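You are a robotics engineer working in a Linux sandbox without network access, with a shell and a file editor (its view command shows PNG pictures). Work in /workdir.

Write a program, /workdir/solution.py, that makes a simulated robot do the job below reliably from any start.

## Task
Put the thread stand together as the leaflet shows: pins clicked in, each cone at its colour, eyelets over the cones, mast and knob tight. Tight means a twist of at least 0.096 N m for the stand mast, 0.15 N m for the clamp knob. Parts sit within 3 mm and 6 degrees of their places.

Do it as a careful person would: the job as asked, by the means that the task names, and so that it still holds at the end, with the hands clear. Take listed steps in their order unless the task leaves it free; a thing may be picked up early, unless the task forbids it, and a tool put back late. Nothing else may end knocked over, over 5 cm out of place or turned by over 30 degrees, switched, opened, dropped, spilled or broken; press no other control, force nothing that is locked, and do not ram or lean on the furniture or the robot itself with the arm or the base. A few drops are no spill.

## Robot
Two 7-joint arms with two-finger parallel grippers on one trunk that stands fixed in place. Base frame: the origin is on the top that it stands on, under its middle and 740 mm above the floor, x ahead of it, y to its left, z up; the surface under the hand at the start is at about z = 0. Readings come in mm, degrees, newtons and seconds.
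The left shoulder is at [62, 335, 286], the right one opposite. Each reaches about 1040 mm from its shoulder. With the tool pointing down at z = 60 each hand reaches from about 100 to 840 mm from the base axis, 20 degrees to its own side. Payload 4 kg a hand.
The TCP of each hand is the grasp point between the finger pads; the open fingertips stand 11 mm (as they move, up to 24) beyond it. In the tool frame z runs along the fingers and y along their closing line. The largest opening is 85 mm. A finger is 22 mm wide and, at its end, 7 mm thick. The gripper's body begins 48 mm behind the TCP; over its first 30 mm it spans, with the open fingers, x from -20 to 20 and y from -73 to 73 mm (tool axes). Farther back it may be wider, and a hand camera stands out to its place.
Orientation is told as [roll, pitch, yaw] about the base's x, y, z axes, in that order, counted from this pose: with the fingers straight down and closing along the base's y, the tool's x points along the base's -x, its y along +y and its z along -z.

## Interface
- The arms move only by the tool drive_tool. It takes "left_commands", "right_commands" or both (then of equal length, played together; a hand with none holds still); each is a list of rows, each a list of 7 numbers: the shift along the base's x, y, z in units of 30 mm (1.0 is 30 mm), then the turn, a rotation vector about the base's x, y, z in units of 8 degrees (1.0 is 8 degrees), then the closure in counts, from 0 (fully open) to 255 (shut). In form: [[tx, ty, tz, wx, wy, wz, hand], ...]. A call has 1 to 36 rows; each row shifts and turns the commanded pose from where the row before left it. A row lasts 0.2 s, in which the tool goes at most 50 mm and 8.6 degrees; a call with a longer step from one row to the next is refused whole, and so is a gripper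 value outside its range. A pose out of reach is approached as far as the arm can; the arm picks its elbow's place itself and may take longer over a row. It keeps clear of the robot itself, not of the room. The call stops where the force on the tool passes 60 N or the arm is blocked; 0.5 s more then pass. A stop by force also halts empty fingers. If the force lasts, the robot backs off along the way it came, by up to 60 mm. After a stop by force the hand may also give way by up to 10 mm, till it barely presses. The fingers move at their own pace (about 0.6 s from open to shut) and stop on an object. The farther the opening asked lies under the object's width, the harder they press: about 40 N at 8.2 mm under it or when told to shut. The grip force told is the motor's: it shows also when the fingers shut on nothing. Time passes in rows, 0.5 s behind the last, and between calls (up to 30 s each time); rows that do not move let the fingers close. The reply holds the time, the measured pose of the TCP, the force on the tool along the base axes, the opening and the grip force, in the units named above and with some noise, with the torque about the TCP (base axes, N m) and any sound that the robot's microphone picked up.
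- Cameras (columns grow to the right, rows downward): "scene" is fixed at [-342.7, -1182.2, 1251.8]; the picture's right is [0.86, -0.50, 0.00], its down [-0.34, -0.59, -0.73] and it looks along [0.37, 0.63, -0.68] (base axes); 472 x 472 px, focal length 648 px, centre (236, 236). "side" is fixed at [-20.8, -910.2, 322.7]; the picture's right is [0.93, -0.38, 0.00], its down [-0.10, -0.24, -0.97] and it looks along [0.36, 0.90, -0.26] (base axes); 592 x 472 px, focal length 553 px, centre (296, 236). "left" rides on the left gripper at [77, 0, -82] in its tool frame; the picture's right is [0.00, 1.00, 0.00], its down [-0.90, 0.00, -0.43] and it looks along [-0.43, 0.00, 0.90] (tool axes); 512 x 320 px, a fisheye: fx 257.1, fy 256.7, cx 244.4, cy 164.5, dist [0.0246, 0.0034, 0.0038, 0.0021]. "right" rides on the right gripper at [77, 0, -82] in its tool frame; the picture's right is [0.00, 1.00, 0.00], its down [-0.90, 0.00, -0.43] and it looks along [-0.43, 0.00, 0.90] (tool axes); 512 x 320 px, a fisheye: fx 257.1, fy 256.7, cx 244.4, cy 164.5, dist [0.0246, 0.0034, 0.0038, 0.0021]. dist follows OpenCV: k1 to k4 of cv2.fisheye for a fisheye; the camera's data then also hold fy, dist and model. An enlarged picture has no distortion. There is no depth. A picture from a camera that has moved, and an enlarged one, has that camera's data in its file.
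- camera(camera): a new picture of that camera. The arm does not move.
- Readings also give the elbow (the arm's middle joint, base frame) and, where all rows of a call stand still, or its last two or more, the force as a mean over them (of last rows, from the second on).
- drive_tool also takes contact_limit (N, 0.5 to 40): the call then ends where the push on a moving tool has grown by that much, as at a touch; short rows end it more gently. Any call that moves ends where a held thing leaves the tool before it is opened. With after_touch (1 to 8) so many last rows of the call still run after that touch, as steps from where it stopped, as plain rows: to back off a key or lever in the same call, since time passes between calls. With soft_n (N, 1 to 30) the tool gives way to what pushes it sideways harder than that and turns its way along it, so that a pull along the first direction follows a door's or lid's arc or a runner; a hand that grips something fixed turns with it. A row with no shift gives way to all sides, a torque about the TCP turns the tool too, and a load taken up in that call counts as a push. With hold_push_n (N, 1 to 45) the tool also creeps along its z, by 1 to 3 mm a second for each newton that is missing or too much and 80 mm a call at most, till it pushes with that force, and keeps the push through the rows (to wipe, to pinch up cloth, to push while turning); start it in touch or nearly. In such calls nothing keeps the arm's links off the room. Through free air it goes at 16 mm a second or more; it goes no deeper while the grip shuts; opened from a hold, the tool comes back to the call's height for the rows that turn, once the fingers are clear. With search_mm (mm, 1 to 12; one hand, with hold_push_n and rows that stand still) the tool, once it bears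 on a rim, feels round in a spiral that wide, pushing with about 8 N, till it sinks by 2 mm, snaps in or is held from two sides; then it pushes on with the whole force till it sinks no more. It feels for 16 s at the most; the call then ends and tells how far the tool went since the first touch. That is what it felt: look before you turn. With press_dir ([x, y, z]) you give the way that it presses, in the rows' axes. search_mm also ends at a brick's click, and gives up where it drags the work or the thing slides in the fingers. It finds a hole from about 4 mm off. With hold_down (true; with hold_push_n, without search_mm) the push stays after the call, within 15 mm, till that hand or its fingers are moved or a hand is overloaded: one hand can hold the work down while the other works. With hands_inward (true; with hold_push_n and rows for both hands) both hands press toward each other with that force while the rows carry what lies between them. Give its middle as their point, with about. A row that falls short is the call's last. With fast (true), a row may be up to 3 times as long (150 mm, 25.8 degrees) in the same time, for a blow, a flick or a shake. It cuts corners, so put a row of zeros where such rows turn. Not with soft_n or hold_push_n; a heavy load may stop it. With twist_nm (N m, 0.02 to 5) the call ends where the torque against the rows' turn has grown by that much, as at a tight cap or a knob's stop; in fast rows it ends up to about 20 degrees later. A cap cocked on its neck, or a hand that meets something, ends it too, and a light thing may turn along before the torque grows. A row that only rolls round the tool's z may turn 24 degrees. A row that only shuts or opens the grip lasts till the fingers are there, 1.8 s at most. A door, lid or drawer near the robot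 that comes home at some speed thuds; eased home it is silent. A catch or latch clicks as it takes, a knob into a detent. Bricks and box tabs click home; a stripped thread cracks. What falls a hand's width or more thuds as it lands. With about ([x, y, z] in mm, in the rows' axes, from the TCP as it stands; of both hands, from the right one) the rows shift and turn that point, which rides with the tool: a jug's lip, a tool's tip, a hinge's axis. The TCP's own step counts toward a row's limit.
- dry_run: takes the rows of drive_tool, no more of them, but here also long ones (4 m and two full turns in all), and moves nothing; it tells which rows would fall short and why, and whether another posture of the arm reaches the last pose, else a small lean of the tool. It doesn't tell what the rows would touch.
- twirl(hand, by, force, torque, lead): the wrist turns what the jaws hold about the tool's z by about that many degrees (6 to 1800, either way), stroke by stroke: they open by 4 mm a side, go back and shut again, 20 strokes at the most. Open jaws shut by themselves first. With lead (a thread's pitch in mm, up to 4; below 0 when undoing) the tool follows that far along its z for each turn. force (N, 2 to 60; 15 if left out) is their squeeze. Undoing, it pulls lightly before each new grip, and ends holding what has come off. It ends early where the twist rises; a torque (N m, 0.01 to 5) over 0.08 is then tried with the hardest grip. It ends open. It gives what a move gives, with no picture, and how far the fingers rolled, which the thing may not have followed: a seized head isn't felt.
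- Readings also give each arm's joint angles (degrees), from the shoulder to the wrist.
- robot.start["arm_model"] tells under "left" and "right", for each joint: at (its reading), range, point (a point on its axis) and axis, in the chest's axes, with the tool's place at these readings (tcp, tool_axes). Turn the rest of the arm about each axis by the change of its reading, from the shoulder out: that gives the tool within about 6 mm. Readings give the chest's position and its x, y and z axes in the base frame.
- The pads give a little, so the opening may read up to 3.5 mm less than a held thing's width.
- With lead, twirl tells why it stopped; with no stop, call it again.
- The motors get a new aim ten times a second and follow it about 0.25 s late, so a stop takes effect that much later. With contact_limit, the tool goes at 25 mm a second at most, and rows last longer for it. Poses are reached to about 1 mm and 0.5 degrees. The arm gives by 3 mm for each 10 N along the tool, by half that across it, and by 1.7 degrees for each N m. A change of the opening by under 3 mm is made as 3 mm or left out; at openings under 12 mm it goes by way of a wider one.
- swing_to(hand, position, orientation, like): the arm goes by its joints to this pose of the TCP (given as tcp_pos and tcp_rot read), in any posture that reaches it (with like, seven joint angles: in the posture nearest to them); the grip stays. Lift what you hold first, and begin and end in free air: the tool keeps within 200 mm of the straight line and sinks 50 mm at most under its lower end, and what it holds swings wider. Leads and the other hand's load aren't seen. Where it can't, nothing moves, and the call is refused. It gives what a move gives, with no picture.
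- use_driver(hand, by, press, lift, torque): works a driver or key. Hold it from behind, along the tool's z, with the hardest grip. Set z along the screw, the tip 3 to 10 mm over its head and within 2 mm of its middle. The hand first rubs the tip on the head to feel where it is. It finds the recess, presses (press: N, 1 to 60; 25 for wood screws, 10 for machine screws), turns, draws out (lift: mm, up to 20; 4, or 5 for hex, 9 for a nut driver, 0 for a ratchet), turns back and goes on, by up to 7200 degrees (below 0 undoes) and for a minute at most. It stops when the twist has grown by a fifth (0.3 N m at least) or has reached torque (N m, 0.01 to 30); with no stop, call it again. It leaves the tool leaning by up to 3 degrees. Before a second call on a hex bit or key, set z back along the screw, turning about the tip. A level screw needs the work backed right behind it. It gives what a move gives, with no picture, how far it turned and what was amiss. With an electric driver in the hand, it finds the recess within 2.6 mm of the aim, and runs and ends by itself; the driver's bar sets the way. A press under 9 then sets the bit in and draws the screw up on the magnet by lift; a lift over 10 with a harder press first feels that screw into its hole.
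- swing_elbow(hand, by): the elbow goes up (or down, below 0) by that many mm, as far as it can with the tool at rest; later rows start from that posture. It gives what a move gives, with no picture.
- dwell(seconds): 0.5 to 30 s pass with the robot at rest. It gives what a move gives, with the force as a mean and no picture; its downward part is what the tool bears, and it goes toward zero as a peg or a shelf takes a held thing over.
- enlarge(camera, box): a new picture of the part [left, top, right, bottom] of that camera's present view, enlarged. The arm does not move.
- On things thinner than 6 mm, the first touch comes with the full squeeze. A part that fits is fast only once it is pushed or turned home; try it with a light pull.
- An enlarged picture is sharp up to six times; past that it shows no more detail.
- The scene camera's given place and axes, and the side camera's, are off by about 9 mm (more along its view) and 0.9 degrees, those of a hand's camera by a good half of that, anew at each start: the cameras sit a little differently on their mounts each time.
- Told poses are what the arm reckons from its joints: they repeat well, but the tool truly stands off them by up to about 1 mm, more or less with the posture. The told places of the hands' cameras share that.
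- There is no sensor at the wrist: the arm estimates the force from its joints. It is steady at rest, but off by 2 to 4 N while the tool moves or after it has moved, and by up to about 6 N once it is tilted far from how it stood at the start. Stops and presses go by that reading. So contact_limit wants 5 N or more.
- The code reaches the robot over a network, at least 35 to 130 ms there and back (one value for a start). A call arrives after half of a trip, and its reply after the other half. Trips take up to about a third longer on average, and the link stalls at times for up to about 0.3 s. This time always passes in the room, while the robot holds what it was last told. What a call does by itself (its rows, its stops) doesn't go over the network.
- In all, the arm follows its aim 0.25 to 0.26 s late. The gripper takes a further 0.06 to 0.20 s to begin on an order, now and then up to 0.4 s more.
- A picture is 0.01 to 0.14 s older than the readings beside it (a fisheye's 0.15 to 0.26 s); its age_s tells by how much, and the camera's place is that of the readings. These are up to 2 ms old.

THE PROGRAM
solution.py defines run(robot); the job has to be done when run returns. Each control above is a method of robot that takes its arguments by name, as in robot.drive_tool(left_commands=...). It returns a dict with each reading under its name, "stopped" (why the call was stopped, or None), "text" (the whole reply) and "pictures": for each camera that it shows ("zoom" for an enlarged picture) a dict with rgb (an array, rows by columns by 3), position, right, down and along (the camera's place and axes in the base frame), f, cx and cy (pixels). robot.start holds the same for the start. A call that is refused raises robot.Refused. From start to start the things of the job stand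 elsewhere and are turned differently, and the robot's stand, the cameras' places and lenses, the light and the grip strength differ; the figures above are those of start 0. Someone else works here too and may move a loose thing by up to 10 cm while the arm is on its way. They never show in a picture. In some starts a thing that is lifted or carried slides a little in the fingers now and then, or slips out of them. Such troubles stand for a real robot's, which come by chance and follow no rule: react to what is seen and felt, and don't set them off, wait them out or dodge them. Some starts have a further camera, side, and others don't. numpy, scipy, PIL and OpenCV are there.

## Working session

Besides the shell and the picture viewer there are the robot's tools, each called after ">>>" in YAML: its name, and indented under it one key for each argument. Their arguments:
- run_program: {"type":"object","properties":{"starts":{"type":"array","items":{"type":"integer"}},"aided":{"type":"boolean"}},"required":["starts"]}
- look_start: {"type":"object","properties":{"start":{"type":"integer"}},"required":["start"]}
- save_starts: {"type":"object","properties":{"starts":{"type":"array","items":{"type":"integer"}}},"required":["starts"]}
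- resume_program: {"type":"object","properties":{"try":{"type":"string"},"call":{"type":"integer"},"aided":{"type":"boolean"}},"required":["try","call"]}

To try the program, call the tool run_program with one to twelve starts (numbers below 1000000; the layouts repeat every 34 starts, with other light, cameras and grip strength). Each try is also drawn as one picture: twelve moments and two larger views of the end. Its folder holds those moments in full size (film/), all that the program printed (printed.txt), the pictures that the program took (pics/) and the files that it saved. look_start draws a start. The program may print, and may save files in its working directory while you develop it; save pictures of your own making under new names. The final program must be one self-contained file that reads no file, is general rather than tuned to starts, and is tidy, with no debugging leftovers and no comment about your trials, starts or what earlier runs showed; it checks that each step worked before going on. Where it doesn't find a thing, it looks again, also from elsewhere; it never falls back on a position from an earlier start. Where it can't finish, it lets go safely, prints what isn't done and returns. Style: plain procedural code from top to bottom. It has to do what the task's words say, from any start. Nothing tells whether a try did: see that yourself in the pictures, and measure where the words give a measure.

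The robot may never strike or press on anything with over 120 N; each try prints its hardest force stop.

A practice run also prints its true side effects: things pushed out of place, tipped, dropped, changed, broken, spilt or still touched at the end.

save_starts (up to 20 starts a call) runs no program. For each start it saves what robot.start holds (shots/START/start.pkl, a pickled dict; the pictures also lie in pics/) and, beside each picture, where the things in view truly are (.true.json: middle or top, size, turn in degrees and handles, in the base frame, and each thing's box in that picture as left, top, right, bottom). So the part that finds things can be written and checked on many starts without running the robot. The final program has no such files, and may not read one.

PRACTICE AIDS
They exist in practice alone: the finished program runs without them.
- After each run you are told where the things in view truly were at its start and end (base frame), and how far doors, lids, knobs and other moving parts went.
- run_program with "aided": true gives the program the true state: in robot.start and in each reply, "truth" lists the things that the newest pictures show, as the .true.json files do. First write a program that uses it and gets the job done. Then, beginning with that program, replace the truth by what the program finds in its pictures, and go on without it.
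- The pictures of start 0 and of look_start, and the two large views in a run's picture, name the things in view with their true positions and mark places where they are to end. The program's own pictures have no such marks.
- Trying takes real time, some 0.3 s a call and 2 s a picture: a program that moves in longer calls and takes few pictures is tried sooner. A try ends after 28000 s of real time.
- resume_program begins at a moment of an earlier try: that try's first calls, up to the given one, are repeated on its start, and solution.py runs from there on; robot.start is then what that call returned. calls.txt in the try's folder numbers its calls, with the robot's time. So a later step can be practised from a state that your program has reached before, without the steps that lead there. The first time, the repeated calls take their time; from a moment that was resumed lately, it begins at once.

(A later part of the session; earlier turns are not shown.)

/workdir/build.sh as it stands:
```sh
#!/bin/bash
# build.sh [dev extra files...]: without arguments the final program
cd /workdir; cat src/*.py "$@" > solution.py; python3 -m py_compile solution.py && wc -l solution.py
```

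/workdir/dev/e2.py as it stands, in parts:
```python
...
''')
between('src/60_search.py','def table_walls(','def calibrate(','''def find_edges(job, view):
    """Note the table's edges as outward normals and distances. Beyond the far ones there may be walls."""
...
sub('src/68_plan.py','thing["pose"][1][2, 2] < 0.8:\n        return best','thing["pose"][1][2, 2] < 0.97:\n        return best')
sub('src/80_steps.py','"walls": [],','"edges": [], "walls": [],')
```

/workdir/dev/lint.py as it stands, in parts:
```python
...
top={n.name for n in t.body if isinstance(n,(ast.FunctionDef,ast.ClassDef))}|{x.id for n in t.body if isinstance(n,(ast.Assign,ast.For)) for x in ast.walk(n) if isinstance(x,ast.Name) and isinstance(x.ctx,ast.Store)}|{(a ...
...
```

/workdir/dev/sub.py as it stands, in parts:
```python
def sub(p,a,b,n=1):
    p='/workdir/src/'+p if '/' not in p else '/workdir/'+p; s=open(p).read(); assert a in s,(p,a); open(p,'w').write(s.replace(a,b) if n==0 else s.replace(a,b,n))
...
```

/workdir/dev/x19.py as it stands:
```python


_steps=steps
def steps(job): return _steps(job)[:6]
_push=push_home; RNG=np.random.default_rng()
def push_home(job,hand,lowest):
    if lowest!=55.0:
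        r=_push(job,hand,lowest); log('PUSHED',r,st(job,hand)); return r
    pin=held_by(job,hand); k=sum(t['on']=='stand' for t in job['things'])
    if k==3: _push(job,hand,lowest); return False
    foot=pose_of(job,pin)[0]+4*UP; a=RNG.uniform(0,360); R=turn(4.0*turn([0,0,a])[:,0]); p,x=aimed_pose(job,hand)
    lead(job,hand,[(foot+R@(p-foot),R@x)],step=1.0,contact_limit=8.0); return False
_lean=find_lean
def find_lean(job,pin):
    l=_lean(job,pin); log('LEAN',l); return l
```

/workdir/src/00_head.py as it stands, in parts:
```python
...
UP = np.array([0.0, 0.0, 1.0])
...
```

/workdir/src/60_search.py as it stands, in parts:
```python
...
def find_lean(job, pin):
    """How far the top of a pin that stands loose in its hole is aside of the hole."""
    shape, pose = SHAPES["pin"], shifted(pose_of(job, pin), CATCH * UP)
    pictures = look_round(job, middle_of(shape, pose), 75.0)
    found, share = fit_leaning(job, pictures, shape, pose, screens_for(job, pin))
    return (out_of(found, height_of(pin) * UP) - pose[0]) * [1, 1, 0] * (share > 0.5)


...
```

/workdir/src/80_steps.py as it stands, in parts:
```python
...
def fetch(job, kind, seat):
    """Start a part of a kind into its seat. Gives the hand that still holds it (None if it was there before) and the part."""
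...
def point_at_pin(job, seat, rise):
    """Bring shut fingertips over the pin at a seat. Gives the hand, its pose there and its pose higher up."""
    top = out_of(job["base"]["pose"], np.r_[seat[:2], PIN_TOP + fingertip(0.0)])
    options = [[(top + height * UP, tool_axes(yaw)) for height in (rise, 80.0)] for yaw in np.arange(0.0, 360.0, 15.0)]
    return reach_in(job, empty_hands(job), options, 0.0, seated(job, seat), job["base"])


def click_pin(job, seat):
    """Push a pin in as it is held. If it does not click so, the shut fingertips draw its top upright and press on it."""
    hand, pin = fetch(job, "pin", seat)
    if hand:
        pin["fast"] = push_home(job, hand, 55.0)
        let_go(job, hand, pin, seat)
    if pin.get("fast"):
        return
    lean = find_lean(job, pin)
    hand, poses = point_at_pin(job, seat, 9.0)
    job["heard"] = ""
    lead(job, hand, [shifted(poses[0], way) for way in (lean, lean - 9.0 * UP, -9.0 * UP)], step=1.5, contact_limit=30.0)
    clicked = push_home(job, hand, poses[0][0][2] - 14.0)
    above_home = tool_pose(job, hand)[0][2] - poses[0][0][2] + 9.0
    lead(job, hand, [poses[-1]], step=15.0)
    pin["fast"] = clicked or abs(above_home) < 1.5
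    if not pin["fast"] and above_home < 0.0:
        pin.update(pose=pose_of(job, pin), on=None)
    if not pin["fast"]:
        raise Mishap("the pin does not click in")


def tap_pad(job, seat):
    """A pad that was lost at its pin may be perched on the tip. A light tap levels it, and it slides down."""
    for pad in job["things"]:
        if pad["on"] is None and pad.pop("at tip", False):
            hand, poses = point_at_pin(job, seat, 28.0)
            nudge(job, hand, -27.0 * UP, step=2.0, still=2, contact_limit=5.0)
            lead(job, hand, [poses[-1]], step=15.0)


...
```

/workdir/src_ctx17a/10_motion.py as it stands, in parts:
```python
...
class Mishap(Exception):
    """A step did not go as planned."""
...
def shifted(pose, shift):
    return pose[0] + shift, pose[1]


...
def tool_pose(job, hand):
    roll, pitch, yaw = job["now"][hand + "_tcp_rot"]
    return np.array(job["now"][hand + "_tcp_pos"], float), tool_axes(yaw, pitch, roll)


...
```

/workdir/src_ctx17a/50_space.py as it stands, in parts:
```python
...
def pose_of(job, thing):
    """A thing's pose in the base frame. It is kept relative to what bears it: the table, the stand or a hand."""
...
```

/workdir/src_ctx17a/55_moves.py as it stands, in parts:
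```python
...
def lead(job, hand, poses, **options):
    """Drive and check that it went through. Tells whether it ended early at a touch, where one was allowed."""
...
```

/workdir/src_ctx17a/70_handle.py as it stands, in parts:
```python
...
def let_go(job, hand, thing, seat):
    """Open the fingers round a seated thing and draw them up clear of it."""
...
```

```bash
cd /workdir && python3 - <<'E'
import sys; sys.path.insert(0,'dev')
from sub import sub
sub('60_search.py','''    """How far the top of a pin that stands loose in its hole is aside of the hole."""''','''    """How far the top of a pin that stands loose in its hole is aside of the hole, and whether that could be seen."""''')
sub('60_search.py','* [1, 1, 0] * (share > 0.5)\n','* [1, 1, 0] * (share > 0.3), share > 0.3\n')
s=open('src/80_steps.py').read()
a=s.index('def click_pin('); b=s.index('def tap_pad(')
s=s[:a]+'''def press_pin(job, pin, seat):
    """Draw the top of a pin upright with the shut fingertips and press it in.

    Without a click, it is home if it stood upright before and bears a hard push at its proper height."""
    lean, seen = find_lean(job, pin)
    hand, poses = point_at_pin(job, seat, 9.0)
    home, job["heard"] = shifted(poses[0], -9.0 * UP), ""
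    lead(job, hand, [shifted(poses[0], lean), shifted(home, lean), home], step=1.5, contact_limit=30.0)
    clicked = push_home(job, hand, home[0][2] - 5.0)
    above_home = tool_pose(job, hand)[0][2] - home[0][2]
    lead(job, hand, [poses[-1]], step=15.0)
    pin["fast"] = clicked or (seen and np.linalg.norm(lean) < 4.0 and -4.0 < above_home < 0.5)
    if not pin["fast"] and above_home < -4.0:
        pin.update(pose=pose_of(job, pin), on=None)
    if not pin["fast"]:
        job["shunned"][hand].append(poses[0])
        raise Mishap("the pin does not click in")


def click_pin(job, seat):
    """Push a pin in as it is held; if it does not click so, press on its top."""
    hand, pin = fetch(job, "pin", seat)
    if hand:
        pin["fast"] = push_home(job, hand, 55.0)
        let_go(job, hand, pin, seat)
    if not pin.get("fast"):
        press_pin(job, pin, seat)


'''+s[b:]
open('src/80_steps.py','w').write(s)
E
sed -i 's/^def steps(job): return _steps(job)\[:6\]/def steps(job): return _steps(job)[2:4]/; s/if k==3:/if k==1:/' dev/x19.py
./build.sh && python3 dev/lint.py | grep -v shadows; awk 'length>130' src/*.py; grep -n "shunned" src/50_space.py src/68_plan.py; ./build.sh dev/harness4.py dev/x19.py
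```

```text
2204 solution.py
unused top {'run'}
src/50_space.py:239:                   for place, axes in job["shunned"][hand])
2334 solution.py
```

>>> run_program:
  starts: [169,158]

```text
start 169: the program ran to its end; ended at 320 s after 215 calls; force stops 0; side effects: none; picture: runs/056_start169/film.png
truly, at the start (base frame, mm): stand base middle [289.0, 30.0, 17.0], turned -89.0 degrees; felt pad middle [295.0, -303.0, 5.0], turned 160.0 degrees; cone insert middle [233.0, 448.0, 22.0], turned -87.0 degrees; thread cone middle [397.0, 416.0, 54.0], turned -10.0 degrees; felt pad middle [347.0, -202.0, 5.0], turned 152.0 degrees; cone insert middle [192.0, 254.0, 22.0], turned -100.0 degrees; thread cone middle [323.0, 265.0, 54.0], turned -90.0 degrees; felt pad middle [86.0, -182.0, 5.0], turned -93.0 degrees; cone insert middle [129.0, -3.0, 22.0], turned -24.0 degrees; thread cone middle [180.0, 371.0, 54.0], turned -27.0 degrees; felt pad middle [310.0, -433.0, 5.0], turned -164.0 degrees; cone insert middle [136.0, 162.0, 22.0], turned -163.0 degrees; thread cone middle [422.0, 283.0, 54.0], turned -40.0 degrees; guide bar middle [427.0, 53.0, 5.0], turned -90.0 degrees; spool pin middle [445.0, -160.0, 56.0], turned 0.0 degrees; spool pin middle [445.0, -205.0, 56.0], turned 0.0 degrees
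truly, at the end (base frame, mm): stand base middle [289.0, 30.0, 17.0], turned -89.0 degrees; felt pad middle [295.0, -303.0, 5.0], turned 160.0 degrees; cone insert middle [233.0, 448.0, 22.0], turned -87.0 degrees; thread cone middle [397.0, 416.0, 54.0], turned -10.0 degrees; felt pad middle [347.0, -202.0, 5.0], turned 152.0 degrees; cone insert middle [192.0, 254.0, 22.0], turned -100.0 degrees; thread cone middle [323.0, 265.0, 54.0], turned -90.0 degrees; felt pad middle [86.0, -182.0, 5.0], turned -93.0 degrees; cone insert middle [129.0, -3.0, 22.0], turned -24.0 degrees; thread cone middle [180.0, 371.0, 54.0], turned -27.0 degrees; felt pad middle [310.0, -433.0, 5.0], turned -164.0 degrees; cone insert middle [136.0, 162.0, 22.0], turned -163.0 degrees; thread cone middle [422.0, 283.0, 54.0], turned -40.0 degrees; guide bar middle [427.0, 53.0, 5.0], turned -90.0 degrees; spool pin middle [276.0, -10.0, 55.0], turned -29.0 degrees; spool pin middle [278.0, -90.0, 55.0], turned -44.0 degrees
 real 225

start 158: the program ran to its end; ended at 315 s after 211 calls; force stops 0; side effects: none; picture: runs/056_start158/film.png
truly, at the start (base frame, mm): stand base middle [289.0, -37.0, 17.0], turned -92.0 degrees; felt pad middle [561.0, -452.0, 5.0], turned 43.0 degrees; cone insert middle [503.0, 460.0, 22.0], turned 71.0 degrees; thread cone middle [598.0, 453.0, 54.0], turned -28.0 degrees; felt pad middle [197.0, -301.0, 5.0], turned 57.0 degrees; cone insert middle [241.0, 216.0, 22.0], turned -64.0 degrees; thread cone middle [361.0, 258.0, 54.0], turned -67.0 degrees; felt pad middle [413.0, -258.0, 5.0], turned -19.0 degrees; cone insert middle [554.0, 246.0, 22.0], turned 166.0 degrees; thread cone middle [209.0, 317.0,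 54.0], turned 85.0 degrees; felt pad middle [310.0, -459.0, 5.0], turned 128.0 degrees; cone insert middle [473.0, 393.0, 22.0], turned 130.0 degrees; thread cone middle [443.0, 269.0, 54.0], turned -1.0 degrees; guide bar middle [472.0, 41.0, 5.0], turned -75.0 degrees; spool pin middle [495.0, -210.0, 56.0], turned 0.0 degrees; spool pin middle [495.0, -255.0, 56.0], turned 0.0 degrees
truly, at the end (base frame, mm): stand base middle [289.0, -37.0, 17.0], turned -92.0 degrees; felt pad middle [561.0, -452.0, 5.0], turned 43.0 degrees; cone insert middle [503.0, 460.0, 22.0], turned 71.0 degrees; thread cone middle [598.0, 453.0, 54.0], turned -28.0 degrees; felt pad middle [197.0, -301.0, 5.0], turned 57.0 degrees; cone insert middle [241.0, 216.0, 22.0], turned -64.0 degrees; thread cone middle [361.0, 258.0, 54.0], turned -67.0 degrees; felt pad middle [413.0, -258.0, 5.0], turned -19.0 degrees; cone insert middle [554.0, 246.0, 22.0], turned 166.0 degrees; thread cone middle [209.0, 317.0, 54.0], turned 85.0 degrees; felt pad middle [310.0, -459.0, 5.0], turned 128.0 degrees; cone insert middle [473.0, 393.0, 22.0], turned 130.0 degrees; thread cone middle [443.0, 269.0, 54.0], turned -1.0 degrees; guide bar middle [472.0, 41.0, 5.0], turned -75.0 degrees; spool pin middle [273.0, -77.0, 55.0], turned -47.0 degrees; spool pin middle [270.0, -157.0, 55.0], turned -48.0 degrees
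 real 215
```

```bash
cd /workdir && grep -hE 'LEAN|PUSHED' runs/056_*/log.txt | cut -c1-100; rm -rf src_ctx17a; cp -r src src_ctx17; ./build.sh
```

```text
[137 203] LEAN (array([5.7, 5.4, 0. ]), True)
[150 228] PUSHED True r [273.9 -74.4 128.3] [   0.     0.5 -135. ] F[ 1.   0.3 13.2] op 0.0/16.1 q[3
[190 284] LEAN (array([0.6, 1.2, 0. ]), True)
[203 304] PUSHED False r [ 276.4 -151.1  127.3] [   0.2    1.6 -134.9] F[ 2.   0.6 52. ] op 0.0/15.8
[127 188] LEAN (array([-1.5, -4.8,  0. ]), True)
[138 209] PUSHED True r [277.7  -9.  128.7] [   0.2    0.3 -120.2] F[-0.5 -0.5 13.5] op 0.0/20.1 q[4
[190 282] LEAN (array([0.6, 0.5, 0. ]), True)
[206 307] PUSHED False r [284.3 -83.4 127.4] [   0.     1.4 -134.9] F[-0.7  0.7 50.1] op 0.0/20.2 q[
2204 solution.py
```

>>> run_program:
  starts: [176,177,178,179,180,181,182,183,184,185,186,187]

```text
start 176: the program ran to its end; ended at 1362 s after 686 calls; force stops 0; side effects: none; picture: runs/057_start176/film.png
truly, at the start (base frame, mm): stand base middle [285.0, 30.0, 17.0], turned -90.0 degrees; felt pad middle [353.0, -416.0, 5.0], turned -29.0 degrees; cone insert middle [202.0, 246.0, 22.0], turned -160.0 degrees; thread cone middle [449.0, 381.0, 54.0], turned 179.0 degrees; felt pad middle [282.0, -303.0, 5.0], turned 39.0 degrees; cone insert middle [315.0, 254.0, 22.0], turned 97.0 degrees; thread cone middle [396.0, 277.0, 54.0], turned -5.0 degrees; felt pad middle [76.0, -229.0, 5.0], turned -73.0 degrees; cone insert middle [138.0, 43.0, 22.0], turned 39.0 degrees; thread cone middle [207.0, 504.0, 54.0], turned -169.0 degrees; felt pad middle [231.0, -207.0, 5.0], turned -113.0 degrees; cone insert middle [489.0, 264.0, 22.0], turned -163.0 degrees; thread cone middle [272.0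, 374.0, 54.0], turned 41.0 degrees; guide bar middle [430.0, 33.0, 5.0], turned -80.0 degrees; spool pin middle [445.0, -160.0, 56.0], turned 0.0 degrees; spool pin middle [445.0, -205.0, 56.0], turned 0.0 degrees
truly, at the end (base frame, mm): stand base middle [285.0, 30.0, 17.0], turned -90.0 degrees; felt pad middle [271.0, 150.0, 25.0], turned 48.0 degrees; cone insert middle [271.0, -9.0, 51.0], turned -176.0 degrees; thread cone middle [272.0, 150.0, 83.0], turned 134.0 degrees; felt pad middle [271.0, -10.0, 25.0], turned 55.0 degrees; cone insert middle [271.0, 69.0, 51.0], turned 95.0 degrees; thread cone middle [272.0, 69.0, 83.0], turned -50.0 degrees; felt pad middle [271.0, -89.0, 25.0], turned -164.0 degrees; cone insert middle [271.0, -89.0, 51.0], turned 40.0 degrees; thread cone middle [271.0, -9.0, 83.0], turned 86.0 degrees; felt pad middle [271.0, 70.0, 25.0], turned -96.0 degrees; cone insert middle [271.0, 150.0, 51.0], turned 151.0 degrees; thread cone middle [271.0, -90.0, 83.0], turned -34.0 degrees; guide bar middle [301.0, 30.0, 225.0], turned -91.0 degrees; spool pin middle [271.0, 150.0, 55.0], turned -30.0 degrees; spool pin middle [271.0, 70.0, 55.0], turned -30.0 degrees

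start 177: the program ran to its end; ended at 1566 s after 766 calls; force stops 0; side effects: none; picture: runs/057_start177/film.png
truly, at the start (base frame, mm): stand base middle [326.0, 104.0, 17.0], turned -93.0 degrees; felt pad middle [655.0, -180.0, 5.0], turned -49.0 degrees; cone insert middle [194.0, 106.0, 22.0], turned -103.0 degrees; thread cone middle [468.0, 556.0, 54.0], turned -145.0 degrees; felt pad middle [276.0, -294.0, 5.0], turned -166.0 degrees; cone insert middle [161.0, 180.0, 22.0], turned -170.0 degrees; thread cone middle [461.0, 332.0, 54.0], turned -4.0 degrees; felt pad middle [296.0, -138.0, 5.0], turned 114.0 degrees; cone insert middle [263.0, 343.0, 22.0], turned 104.0 degrees; thread cone middle [227.0, 494.0, 54.0], turned -95.0 degrees; felt pad middle [153.0, -12.0, 5.0], turned -90.0 degrees; cone insert middle [312.0, 424.0, 22.0], turned -64.0 degrees; thread cone middle [522.0, 429.0, 54.0], turned 123.0 degrees; guide bar middle [489.0, 100.0, 5.0], turned -88.0 degrees; spool pin middle [495.0, -110.0, 56.0], turned 0.0 degrees; spool pin middle [495.0, -155.0, 56.0], turned 0.0 degrees
truly, at the end (base frame, mm): stand base middle [327.0, 104.0, 17.0], turned -93.0 degrees; felt pad middle [315.0, 144.0, 25.0], turned 68.0 degrees; cone insert middle [320.0, 224.0, 51.0], turned -121.0 degrees; thread cone middle [319.0, 224.0, 83.0], turned 151.0 degrees; felt pad middle [310.0, 65.0, 25.0], turned -155.0 degrees; cone insert middle [310.0, 65.0, 51.0], turned 172.0 degrees; thread cone middle [315.0, 144.0, 83.0], turned -67.0 degrees; felt pad middle [320.0, 224.0, 25.0], turned 124.0 degrees; cone insert middle [305.0, -15.0, 51.0], turned 40.0 degrees; thread cone middle [310.0, 65.0, 83.0], turned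 152.0 degrees; felt pad middle [305.0, -16.0, 25.0], turned -107.0 degrees; cone insert middle [315.0, 144.0, 51.0], turned -142.0 degrees; thread cone middle [305.0, -15.0, 83.0], turned 44.0 degrees; guide bar middle [343.0, 102.0, 225.0], turned -93.0 degrees; spool pin middle [320.0, 224.0, 55.0], turned 72.0 degrees; spool pin middle [315.0, 144.0, 55.0], turned -34.0 degrees
the pin at the blue mark: the pin slipped out of the right hand

start 178: the program ran to its end; ended at 1398 s after 719 calls; force stops 0; side effects: none; picture: runs/057_start178/film.png
truly, at the start (base frame, mm): stand base middle [335.0, -20.0, 17.0], turned -90.0 degrees; felt pad middle [549.0, -305.0, 5.0], turned 81.0 degrees; cone insert middle [341.0, 472.0, 22.0], turned -48.0 degrees; thread cone middle [452.0, 392.0, 54.0], turned 85.0 degrees; felt pad middle [187.0, -46.0, 5.0], turned -68.0 degrees; cone insert middle [235.0, 379.0, 22.0], turned 176.0 degrees; thread cone middle [470.0, 212.0, 54.0], turned 50.0 degrees; felt pad middle [427.0, -355.0, 5.0], turned 138.0 degrees; cone insert middle [172.0, 292.0, 22.0], turned -95.0 degrees; thread cone middle [333.0, 357.0, 54.0], turned 10.0 degrees; felt pad middle [255.0, -246.0, 5.0], turned -129.0 degrees; cone insert middle [229.0, 208.0, 22.0], turned 134.0 degrees; thread cone middle [569.0, 279.0, 54.0], turned -34.0 degrees; guide bar middle [459.0, -1.0, 5.0], turned -88.0 degrees; spool pin middle [495.0, -210.0, 56.0], turned 0.0 degrees; spool pin middle [495.0, -255.0, 56.0], turned 0.0 degrees
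truly, at the end (base frame, mm): stand base middle [336.0, -20.0, 17.0], turned -90.0 degrees; felt pad middle [322.0, -140.0, 25.0], turned 110.0 degrees; cone insert middle [322.0, 99.0, 51.0], turned -139.0 degrees; thread cone middle [321.0, 99.0, 83.0], turned 24.0 degrees; felt pad middle [322.0, 99.0, 25.0], turned -37.0 degrees; cone insert middle [321.0, -141.0, 51.0], turned 117.0 degrees; thread cone middle [321.0, 19.0, 83.0], turned 4.0 degrees; felt pad middle [321.0, -60.0, 25.0], turned 169.0 degrees; cone insert middle [321.0, -60.0, 51.0], turned -36.0 degrees; thread cone middle [321.0, -60.0, 83.0], turned -51.0 degrees; felt pad middle [322.0, 20.0, 25.0], turned -117.0 degrees; cone insert middle [322.0, 20.0, 51.0], turned 119.0 degrees; thread cone middle [320.0, -140.0, 83.0], turned -94.0 degrees; guide bar middle [352.0, -21.0, 225.0], turned -89.0 degrees; spool pin middle [322.0, 100.0, 55.0], turned -30.0 degrees; spool pin middle [322.0, 20.0, 55.0], turned -30.0 degrees

start 179: the program ran to its end; ended at 1493 s after 746 calls; force stops 0; side effects: none; picture: runs/057_start179/film.png
truly, at the start (base frame, mm): stand base middle [287.0, -20.0, 17.0], turned -107.0 degrees; felt pad middle [358.0, -272.0, 5.0], turned -139.0 degrees; cone insert middle [354.0, 414.0, 22.0], turned 32.0 degrees; thread cone middle [589.0, 383.0, 54.0], turned 39.0 degrees; felt pad middle [228.0, -254.0, 5.0], turned -73.0 degrees; cone insert middle [449.0, 155.0, 22.0], turned 5.0 degrees; thread cone middle [379.0, 247.0, 54.0], turned 13.0 degrees; felt pad middle [279.0, -378.0, 5.0], turned -7.0 degrees; cone insert middle [105.0, 164.0, 22.0], turned -120.0 degrees; thread cone middle [210.0, 471.0, 54.0], turned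 -77.0 degrees; felt pad middle [599.0, -370.0, 5.0], turned 107.0 degrees; cone insert middle [218.0, 320.0, 22.0], turned 113.0 degrees; thread cone middle [469.0, 314.0, 54.0], turned -119.0 degrees; guide bar middle [489.0, -14.0, 5.0], turned -84.0 degrees; spool pin middle [495.0, -210.0, 56.0], turned 0.0 degrees; spool pin middle [495.0, -255.0, 56.0], turned 0.0 degrees
truly, at the end (base frame, mm): stand base middle [287.0, -20.0, 17.0], turned -107.0 degrees; felt pad middle [285.0, 23.0, 25.0], turned -95.0 degrees; cone insert middle [285.0, 23.0, 51.0], turned -61.0 degrees; thread cone middle [308.0, 99.0, 83.0], turned -8.0 degrees; felt pad middle [262.0, -55.0, 25.0], turned -75.0 degrees; cone insert middle [309.0, 99.0, 51.0], turned 2.0 degrees; thread cone middle [285.0, 22.0, 83.0], turned -49.0 degrees; felt pad middle [239.0, -131.0, 25.0], turned -17.0 degrees; cone insert middle [239.0, -131.0, 51.0], turned -168.0 degrees; thread cone middle [262.0, -54.0, 83.0], turned 161.0 degrees; felt pad middle [309.0, 99.0, 25.0], turned -120.0 degrees; cone insert middle [263.0, -54.0, 51.0], turned 96.0 degrees; thread cone middle [239.0, -131.0, 83.0], turned 164.0 degrees; guide bar middle [303.0, -25.0, 225.0], turned -107.0 degrees; spool pin middle [308.0, 99.0, 55.0], turned -32.0 degrees; spool pin middle [285.0, 22.0, 55.0], turned -32.0 degrees
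the pad at the blue mark: the pad is not where it was
the guide bar: the bar is not to be seen at its seat

start 180: the program ran to its end; ended at 1610 s after 761 calls; force stops 0; side effects: none; picture: runs/057_start180/film.png
truly, at the start (base frame, mm): stand base middle [331.0, -148.0, 17.0], turned -84.0 degrees; felt pad middle [149.0, -441.0, 5.0], turned -158.0 degrees; cone insert middle [169.0, 23.0, 22.0], turned -70.0 degrees; thread cone middle [553.0, 324.0, 54.0], turned 42.0 degrees; felt pad middle [183.0, -338.0, 5.0], turned -57.0 degrees; cone insert middle [279.0, 151.0, 22.0], turned 101.0 degrees; thread cone middle [468.0, 105.0, 54.0], turned 0.0 degrees; felt pad middle [602.0, -423.0, 5.0], turned 27.0 degrees; cone insert middle [171.0, -119.0, 22.0], turned -50.0 degrees; thread cone middle [326.0, 345.0, 54.0], turned 132.0 degrees; felt pad middle [304.0, -462.0, 5.0], turned -151.0 degrees; cone insert middle [250.0, 290.0, 22.0], turned -89.0 degrees; thread cone middle [432.0, 203.0, 54.0], turned -110.0 degrees; guide bar middle [467.0, -74.0, 5.0], turned -92.0 degrees; spool pin middle [495.0, -310.0, 56.0], turned 0.0 degrees; spool pin middle [495.0, -355.0, 56.0], turned 0.0 degrees
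truly, at the end (base frame, mm): stand base middle [331.0, -148.0, 17.0], turned -83.0 degrees; felt pad middle [323.0, -189.0, 25.0], turned -47.0 degrees; cone insert middle [313.0, -110.0, 51.0], turned -48.0 degrees; thread cone middle [304.0, -31.0, 83.0], turned -11.0 degrees; felt pad middle [313.0, -110.0, 25.0], turned -125.0 degrees; cone insert middle [303.0, -31.0, 51.0], turned 107.0 degrees; thread cone middle [312.0, -111.0, 83.0], turned -24.0 degrees; felt pad middle [331.0, -269.0, 25.0], turned 79.0 degrees; cone insert middle [322.0, -189.0, 51.0], turned -44.0 degrees; thread cone middle [322.0, -190.0, 83.0], turned 63.0 degrees; felt pad middle [304.0, -30.0, 25.0], turned -71.0 degrees; cone insert middle [332.0, -269.0, 51.0], turned -117.0 degrees; thread cone middle [332.0, -269.0, 83.0], turned -104.0 degrees; guide bar middle [348.0, -146.0, 225.0], turned -84.0 degrees; spool pin middle [313.0, -110.0, 55.0], turned 37.0 degrees; spool pin middle [304.0, -31.0, 55.0], turned 142.0 degrees
the knob: the left hand has no clear way

start 181: the program ran to its end; ended at 1622 s after 813 calls; force stops 0; side effects: none; picture: runs/057_start181/film.png
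truly, at the start (base frame, mm): stand base middle [222.0, 62.0, 17.0], turned 51.0 degrees; felt pad middle [383.0, -441.0, 5.0], turned 161.0 degrees; cone insert middle [524.0, 15.0, 22.0], turned -151.0 degrees; thread cone middle [469.0, 488.0, 54.0], turned 1.0 degrees; felt pad middle [387.0, -189.0, 5.0], turned -25.0 degrees; cone insert middle [250.0, 280.0, 22.0], turned -57.0 degrees; thread cone middle [387.0, 323.0, 54.0], turned 86.0 degrees; felt pad middle [595.0, -259.0, 5.0], turned 164.0 degrees; cone insert middle [522.0, 219.0, 22.0], turned 4.0 degrees; thread cone middle [335.0, 418.0, 54.0], turned -128.0 degrees; felt pad middle [433.0, -285.0, 5.0], turned 8.0 degrees; cone insert middle [157.0, 265.0, 22.0], turned -173.0 degrees; thread cone middle [466.0, 398.0, 54.0], turned 167.0 degrees; guide bar middle [432.0, 118.0, 5.0], turned -87.0 degrees; spool pin middle [495.0, -110.0, 56.0], turned 0.0 degrees; spool pin middle [495.0, -155.0, 56.0], turned 0.0 degrees
truly, at the end (base frame, mm): stand base middle [222.0, 62.0, 17.0], turned 51.0 degrees; felt pad middle [258.0, 84.0, 25.0], turned -120.0 degrees; cone insert middle [208.0, 23.0, 51.0], turned -71.0 degrees; thread cone middle [157.0, -40.0, 83.0], turned -114.0 degrees; felt pad middle [207.0, 22.0, 25.0], turned -51.0 degrees; cone insert middle [258.0, 84.0, 51.0], turned -52.0 degrees; thread cone middle [209.0, 24.0, 83.0], turned -13.0 degrees; felt pad middle [157.0, -39.0, 25.0], turned -133.0 degrees; cone insert middle [157.0, -39.0, 51.0], turned -23.0 degrees; thread cone middle [259.0, 84.0, 83.0], turned 118.0 degrees; felt pad middle [309.0, 146.0, 25.0], turned -150.0 degrees; cone insert middle [309.0, 146.0, 51.0], turned -137.0 degrees; thread cone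 middle [309.0, 147.0, 83.0], turned 172.0 degrees; guide bar middle [210.0, 73.0, 225.0], turned 52.0 degrees; spool pin middle [157.0, -40.0, 55.0], turned -24.0 degrees; spool pin middle [207.0, 22.0, 55.0], turned -24.0 degrees
the pad at the red mark: the pad is not where it was
the pad at the red mark: the pad slipped out of the right hand

start 182: the program ran to its end; ended at 1431 s after 730 calls; force stops 0; side effects: none; picture: runs/057_start182/film.png
truly, at the start (base frame, mm): stand base middle [337.0, -27.0, 17.0], turned -92.0 degrees; felt pad middle [575.0, -385.0, 5.0], turned 65.0 degrees; cone insert middle [369.0, 356.0, 22.0], turned -126.0 degrees; thread cone middle [528.0, 378.0, 54.0], turned -151.0 degrees; felt pad middle [315.0, -307.0, 5.0], turned -118.0 degrees; cone insert middle [183.0, -53.0, 22.0], turned -50.0 degrees; thread cone middle [383.0, 232.0, 54.0], turned 1.0 degrees; felt pad middle [202.0, -167.0, 5.0], turned 148.0 degrees; cone insert middle [212.0, 227.0, 22.0], turned -132.0 degrees; thread cone middle [214.0, 368.0, 54.0], turned 19.0 degrees; felt pad middle [172.0, -296.0, 5.0], turned -39.0 degrees; cone insert middle [324.0, 507.0, 22.0], turned -148.0 degrees; thread cone middle [528.0, 193.0, 54.0], turned -151.0 degrees; guide bar middle [484.0, -13.0, 5.0], turned -99.0 degrees; spool pin middle [495.0, -210.0, 56.0], turned 0.0 degrees; spool pin middle [495.0, -255.0, 56.0], turned 0.0 degrees
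truly, at the end (base frame, mm): stand base middle [337.0, -27.0, 17.0], turned -92.0 degrees; felt pad middle [327.0, 93.0, 25.0], turned 110.0 degrees; cone insert middle [325.0, 14.0, 51.0], turned 173.0 degrees; thread cone middle [327.0, 94.0, 83.0], turned 163.0 degrees; felt pad middle [322.0, -67.0, 25.0], turned -104.0 degrees; cone insert middle [322.0, -66.0, 51.0], turned -36.0 degrees; thread cone middle [324.0, 13.0, 83.0], turned -46.0 degrees; felt pad middle [325.0, 13.0, 25.0], turned 130.0 degrees; cone insert middle [320.0, -147.0, 51.0], turned -150.0 degrees; thread cone middle [322.0, -66.0, 83.0], turned -58.0 degrees; felt pad middle [320.0, -147.0, 25.0], turned -103.0 degrees; cone insert middle [327.0, 93.0, 51.0], turned 121.0 degrees; thread cone middle [320.0, -146.0, 83.0], turned 162.0 degrees; guide bar middle [354.0, -28.0, 225.0], turned -92.0 degrees; spool pin middle [327.0, 93.0, 55.0], turned -32.0 degrees; spool pin middle [325.0, 13.0, 55.0], turned -31.0 degrees
the knob: the guide bar is 1.5 degrees askew

start 183: the program ran to its end; ended at 1456 s after 757 calls; force stops 0; side effects: none; picture: runs/057_start183/film.png
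truly, at the start (base frame, mm): stand base middle [335.0, 30.0, 17.0], turned -90.0 degrees; felt pad middle [125.0, -85.0, 5.0], turned -78.0 degrees; cone insert middle [504.0, 270.0, 22.0], turned -80.0 degrees; thread cone middle [326.0, 377.0, 54.0], turned 157.0 degrees; felt pad middle [160.0, 12.0, 5.0], turned -97.0 degrees; cone insert middle [115.0, 198.0, 22.0], turned -3.0 degrees; thread cone middle [425.0, 292.0, 54.0], turned 27.0 degrees; felt pad middle [416.0, -438.0, 5.0], turned 94.0 degrees; cone insert middle [319.0, 289.0, 22.0], turned 19.0 degrees; thread cone middle [298.0, 544.0, 54.0], turned -155.0 degrees; felt pad middle [652.0, -255.0, 5.0], turned -140.0 degrees; cone insert middle [538.0, 362.0, 22.0], turned 58.0 degrees; thread cone middle [431.0, 419.0, 54.0], turned 63.0 degrees; guide bar middle [476.0, 69.0, 5.0], turned -100.0 degrees; spool pin middle [495.0, -160.0, 56.0], turned 0.0 degrees; spool pin middle [495.0, -205.0, 56.0], turned 0.0 degrees
truly, at the end (base frame, mm): stand base middle [335.0, 30.0, 17.0], turned -90.0 degrees; felt pad middle [321.0, -90.0, 25.0], turned -49.0 degrees; cone insert middle [321.0, 69.0, 51.0], turned -156.0 degrees; thread cone middle [321.0, 149.0, 83.0], turned 113.0 degrees; felt pad middle [322.0, -9.0, 25.0], turned -83.0 degrees; cone insert middle [321.0, -90.0, 51.0], turned 12.0 degrees; thread cone middle [322.0, 69.0, 83.0], turned -33.0 degrees; felt pad middle [321.0, 70.0, 25.0], turned -115.0 degrees; cone insert middle [321.0, -10.0, 51.0], turned 34.0 degrees; thread cone middle [322.0, -11.0, 83.0], turned 100.0 degrees; felt pad middle [321.0, 150.0, 25.0], turned -81.0 degrees; cone insert middle [322.0, 150.0, 51.0], turned -3.0 degrees; thread cone middle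 [321.0, -90.0, 83.0], turned -12.0 degrees; guide bar middle [352.0, 30.0, 225.0], turned -90.0 degrees; spool pin middle [321.0, 150.0, 55.0], turned -30.0 degrees; spool pin middle [321.0, 70.0, 55.0], turned -29.0 degrees
the pad at the green mark: the fingers did not get hold of the pad

start 184: the program ran to its end; ended at 1525 s after 738 calls; force stops 0; side effects: none; picture: runs/057_start184/film.png
truly, at the start (base frame, mm): stand base middle [234.0, -19.0, 17.0], turned 41.0 degrees; felt pad middle [204.0, -382.0, 5.0], turned -75.0 degrees; cone insert middle [128.0, 188.0, 22.0], turned -6.0 degrees; thread cone middle [480.0, 468.0, 54.0], turned 163.0 degrees; felt pad middle [437.0, -413.0, 5.0], turned -89.0 degrees; cone insert middle [203.0, 319.0, 22.0], turned -159.0 degrees; thread cone middle [364.0, 241.0, 54.0], turned 22.0 degrees; felt pad middle [242.0, -282.0, 5.0], turned 161.0 degrees; cone insert middle [252.0, 190.0, 22.0], turned -32.0 degrees; thread cone middle [259.0, 421.0, 54.0], turned -109.0 degrees; felt pad middle [407.0, -278.0, 5.0], turned -91.0 degrees; cone insert middle [246.0, 253.0, 22.0], turned 146.0 degrees; thread cone middle [347.0, 339.0, 54.0], turned -105.0 degrees; guide bar middle [485.0, -40.0, 5.0], turned -89.0 degrees; spool pin middle [495.0, -210.0, 56.0], turned 0.0 degrees; spool pin middle [495.0, -255.0, 56.0], turned 0.0 degrees
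truly, at the end (base frame, mm): stand base middle [234.0, -19.0, 17.0], turned 41.0 degrees; felt pad middle [274.0, -3.0, 25.0], turned 12.0 degrees; cone insert middle [335.0, 49.0, 51.0], turned -10.0 degrees; thread cone middle [152.0, -108.0, 83.0], turned 68.0 degrees; felt pad middle [335.0, 49.0, 25.0], turned 116.0 degrees; cone insert middle [273.0, -3.0, 51.0], turned 167.0 degrees; thread cone middle [213.0, -57.0, 83.0], turned -57.0 degrees; felt pad middle [212.0, -56.0, 25.0], turned 141.0 degrees; cone insert middle [151.0, -107.0, 51.0], turned -46.0 degrees; thread cone middle [273.0, -4.0, 83.0], turned -150.0 degrees; felt pad middle [152.0, -107.0, 25.0], turned -18.0 degrees; cone insert middle [213.0, -56.0, 51.0], turned 112.0 degrees; thread cone middle [334.0, 48.0, 83.0], turned -95.0 degrees; guide bar middle [223.0, -6.0, 225.0], turned 40.0 degrees; spool pin middle [152.0, -108.0, 55.0], turned -34.0 degrees; spool pin middle [213.0, -56.0, 55.0], turned -34.0 degrees
the knob: no hand gets to its place at the base

start 185: the program ran to its end; ended at 1520 s after 747 calls; force stops 0; side effects: none; picture: runs/057_start185/film.png
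truly, at the start (base frame, mm): stand base middle [289.0, 131.0, 17.0], turned -89.0 degrees; felt pad middle [170.0, -259.0, 5.0], turned 153.0 degrees; cone insert middle [169.0, 49.0, 22.0], turned 84.0 degrees; thread cone middle [356.0, 557.0, 54.0], turned 86.0 degrees; felt pad middle [161.0, -88.0, 5.0], turned 47.0 degrees; cone insert middle [160.0, 241.0, 22.0], turned 108.0 degrees; thread cone middle [305.0, 376.0, 54.0], turned 21.0 degrees; felt pad middle [310.0, -267.0, 5.0], turned 135.0 degrees; cone insert middle [181.0, 343.0, 22.0], turned 179.0 degrees; thread cone middle [235.0, 558.0, 54.0], turned 84.0 degrees; felt pad middle [353.0, -166.0, 5.0], turned 19.0 degrees; cone insert middle [499.0, 493.0, 22.0], turned 11.0 degrees; thread cone middle [467.0, 415.0, 54.0], turned -11.0 degrees; guide bar middle [409.0, 155.0, 5.0], turned -88.0 degrees; spool pin middle [445.0, -60.0, 56.0], turned 0.0 degrees; spool pin middle [445.0, -105.0, 56.0], turned 0.0 degrees
truly, at the end (base frame, mm): stand base middle [289.0, 131.0, 17.0], turned -90.0 degrees; felt pad middle [276.0, 11.0, 25.0], turned 109.0 degrees; cone insert middle [275.0, 170.0, 51.0], turned 99.0 degrees; thread cone middle [274.0, 250.0, 83.0], turned 11.0 degrees; felt pad middle [276.0, 90.0, 25.0], turned 64.0 degrees; cone insert middle [275.0, 91.0, 51.0], turned -177.0 degrees; thread cone middle [275.0, 171.0, 83.0], turned -50.0 degrees; felt pad middle [275.0, 170.0, 25.0], turned 150.0 degrees; cone insert middle [277.0, 11.0, 51.0], turned 135.0 degrees; thread cone middle [274.0, 91.0, 83.0], turned -35.0 degrees; felt pad middle [274.0, 251.0, 25.0], turned 64.0 degrees; cone insert middle [274.0, 251.0, 51.0], turned -63.0 degrees; thread cone middle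 [277.0, 11.0, 83.0], turned -85.0 degrees; guide bar middle [306.0, 130.0, 225.0], turned -89.0 degrees; spool pin middle [274.0, 251.0, 55.0], turned -138.0 degrees; spool pin middle [275.0, 171.0, 55.0], turned 61.0 degrees
the pin at the red mark: the pin slipped out of the left hand
the guide bar: the bar is not where it was

start 186: the program ran to its end; ended at 1355 s after 687 calls; force stops 0; side effects: none; picture: runs/057_start186/film.png
truly, at the start (base frame, mm): stand base middle [328.0, 81.0, 17.0], turned -86.0 degrees; felt pad middle [187.0, -26.0, 5.0], turned -5.0 degrees; cone insert middle [480.0, 587.0, 22.0], turned 159.0 degrees; thread cone middle [289.0, 574.0, 54.0], turned -72.0 degrees; felt pad middle [400.0, -313.0, 5.0], turned -92.0 degrees; cone insert middle [184.0, 281.0, 22.0], turned 5.0 degrees; thread cone middle [469.0, 353.0, 54.0], turned 28.0 degrees; felt pad middle [573.0, -193.0, 5.0], turned 59.0 degrees; cone insert middle [160.0, 73.0, 22.0], turned -68.0 degrees; thread cone middle [221.0, 364.0, 54.0], turned -117.0 degrees; felt pad middle [285.0, -302.0, 5.0], turned -168.0 degrees; cone insert middle [638.0, 391.0, 22.0], turned 100.0 degrees; thread cone middle [420.0, 453.0, 54.0], turned 4.0 degrees; guide bar middle [469.0, 163.0, 5.0], turned -96.0 degrees; spool pin middle [495.0, -110.0, 56.0], turned 0.0 degrees; spool pin middle [495.0, -155.0, 56.0], turned 0.0 degrees
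truly, at the end (base frame, mm): stand base middle [329.0, 81.0, 17.0], turned -87.0 degrees; felt pad middle [307.0, 200.0, 25.0], turned -2.0 degrees; cone insert middle [308.0, 200.0, 51.0], turned 87.0 degrees; thread cone middle [308.0, 199.0, 83.0], turned -144.0 degrees; felt pad middle [312.0, 120.0, 25.0], turned 15.0 degrees; cone insert middle [323.0, -39.0, 51.0], turned 36.0 degrees; thread cone middle [312.0, 120.0, 83.0], turned -29.0 degrees; felt pad middle [322.0, -39.0, 25.0], turned 140.0 degrees; cone insert middle [317.0, 40.0, 51.0], turned -80.0 degrees; thread cone middle [317.0, 40.0, 83.0], turned 171.0 degrees; felt pad middle [318.0, 40.0, 25.0], turned -151.0 degrees; cone insert middle [313.0, 121.0, 51.0], turned 44.0 degrees; thread cone middle [322.0, -39.0, 83.0], turned -68.0 degrees; guide bar middle [346.0, 82.0, 225.0], turned -87.0 degrees; spool pin middle [307.0, 200.0, 55.0], turned -27.0 degrees; spool pin middle [312.0, 120.0, 55.0], turned -26.0 degrees

start 187: the program ran to its end; ended at 1398 s after 685 calls; force stops 0; side effects: none; picture: runs/057_start187/film.png
truly, at the start (base frame, mm): stand base middle [319.0, 59.0, 17.0], turned -92.0 degrees; felt pad middle [172.0, 10.0, 5.0], turned 95.0 degrees; cone insert middle [478.0, 275.0, 22.0], turned -111.0 degrees; thread cone middle [287.0, 613.0, 54.0], turned 138.0 degrees; felt pad middle [395.0, -372.0, 5.0], turned -145.0 degrees; cone insert middle [398.0, 496.0, 22.0], turned -140.0 degrees; thread cone middle [353.0, 314.0, 54.0], turned 73.0 degrees; felt pad middle [612.0, -218.0, 5.0], turned -25.0 degrees; cone insert middle [212.0, 477.0, 22.0], turned 45.0 degrees; thread cone middle [339.0, 412.0, 54.0], turned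 7.0 degrees; felt pad middle [416.0, -168.0, 5.0], turned -43.0 degrees; cone insert middle [119.0, 239.0, 22.0], turned -1.0 degrees; thread cone middle [473.0, 421.0, 54.0], turned 22.0 degrees; guide bar middle [477.0, 89.0, 5.0], turned -97.0 degrees; spool pin middle [495.0, -110.0, 56.0], turned 0.0 degrees; spool pin middle [495.0, -155.0, 56.0], turned 0.0 degrees
truly, at the end (base frame, mm): stand base middle [319.0, 59.0, 17.0], turned -92.0 degrees; felt pad middle [301.0, -60.0, 25.0], turned 108.0 degrees; cone insert middle [310.0, 179.0, 51.0], turned 158.0 degrees; thread cone middle [309.0, 179.0, 83.0], turned 75.0 degrees; felt pad middle [304.0, 20.0, 25.0], turned -71.0 degrees; cone insert middle [307.0, 99.0, 51.0], turned 67.0 degrees; thread cone middle [307.0, 99.0, 83.0], turned 41.0 degrees; felt pad middle [310.0, 179.0, 25.0], turned 33.0 degrees; cone insert middle [304.0, 19.0, 51.0], turned -62.0 degrees; thread cone middle [303.0, 20.0, 83.0], turned -71.0 degrees; felt pad middle [307.0, 99.0, 25.0], turned 1.0 degrees; cone insert middle [301.0, -60.0, 51.0], turned 72.0 degrees; thread cone middle [302.0, -61.0, 83.0], turned -55.0 degrees; guide bar middle [336.0, 58.0, 225.0], turned -93.0 degrees; spool pin middle [309.0, 179.0, 55.0], turned -32.0 degrees; spool pin middle [306.0, 99.0, 55.0], turned -32.0 degrees
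```

```bash
cd /workdir; cmp solution.py <(cat src/*.py) && echo same; ls runs/057_start176 | head; cat dev/ends.py; python3 dev/ends.py 057
```

```text
same
calls.txt
film
film.png
pics
printed.txt
solution.py
import sys,cv2,numpy as np,glob
fs=sorted(glob.glob(f'/workdir/runs/{sys.argv[1]}_start*/film.png')); ims=[]
for f in fs:
    im=cv2.imread(f); c=im[400:600,1020:1220]; c=cv2.resize(c,(320,320),interpolation=cv2.INTER_CUBIC)
    cv2.putText(c,f.split('start')[-1][:3],(3,310),0,0.6,(0,255,255),2); ims.append(c)
ims+=[ims[0]*0]*(-len(ims)%5); cv2.imwrite('/workdir/tmp/m.png',np.vstack([np.hstack(ims[k:k+5]) for k in range(0,len(ims),5)]))
```

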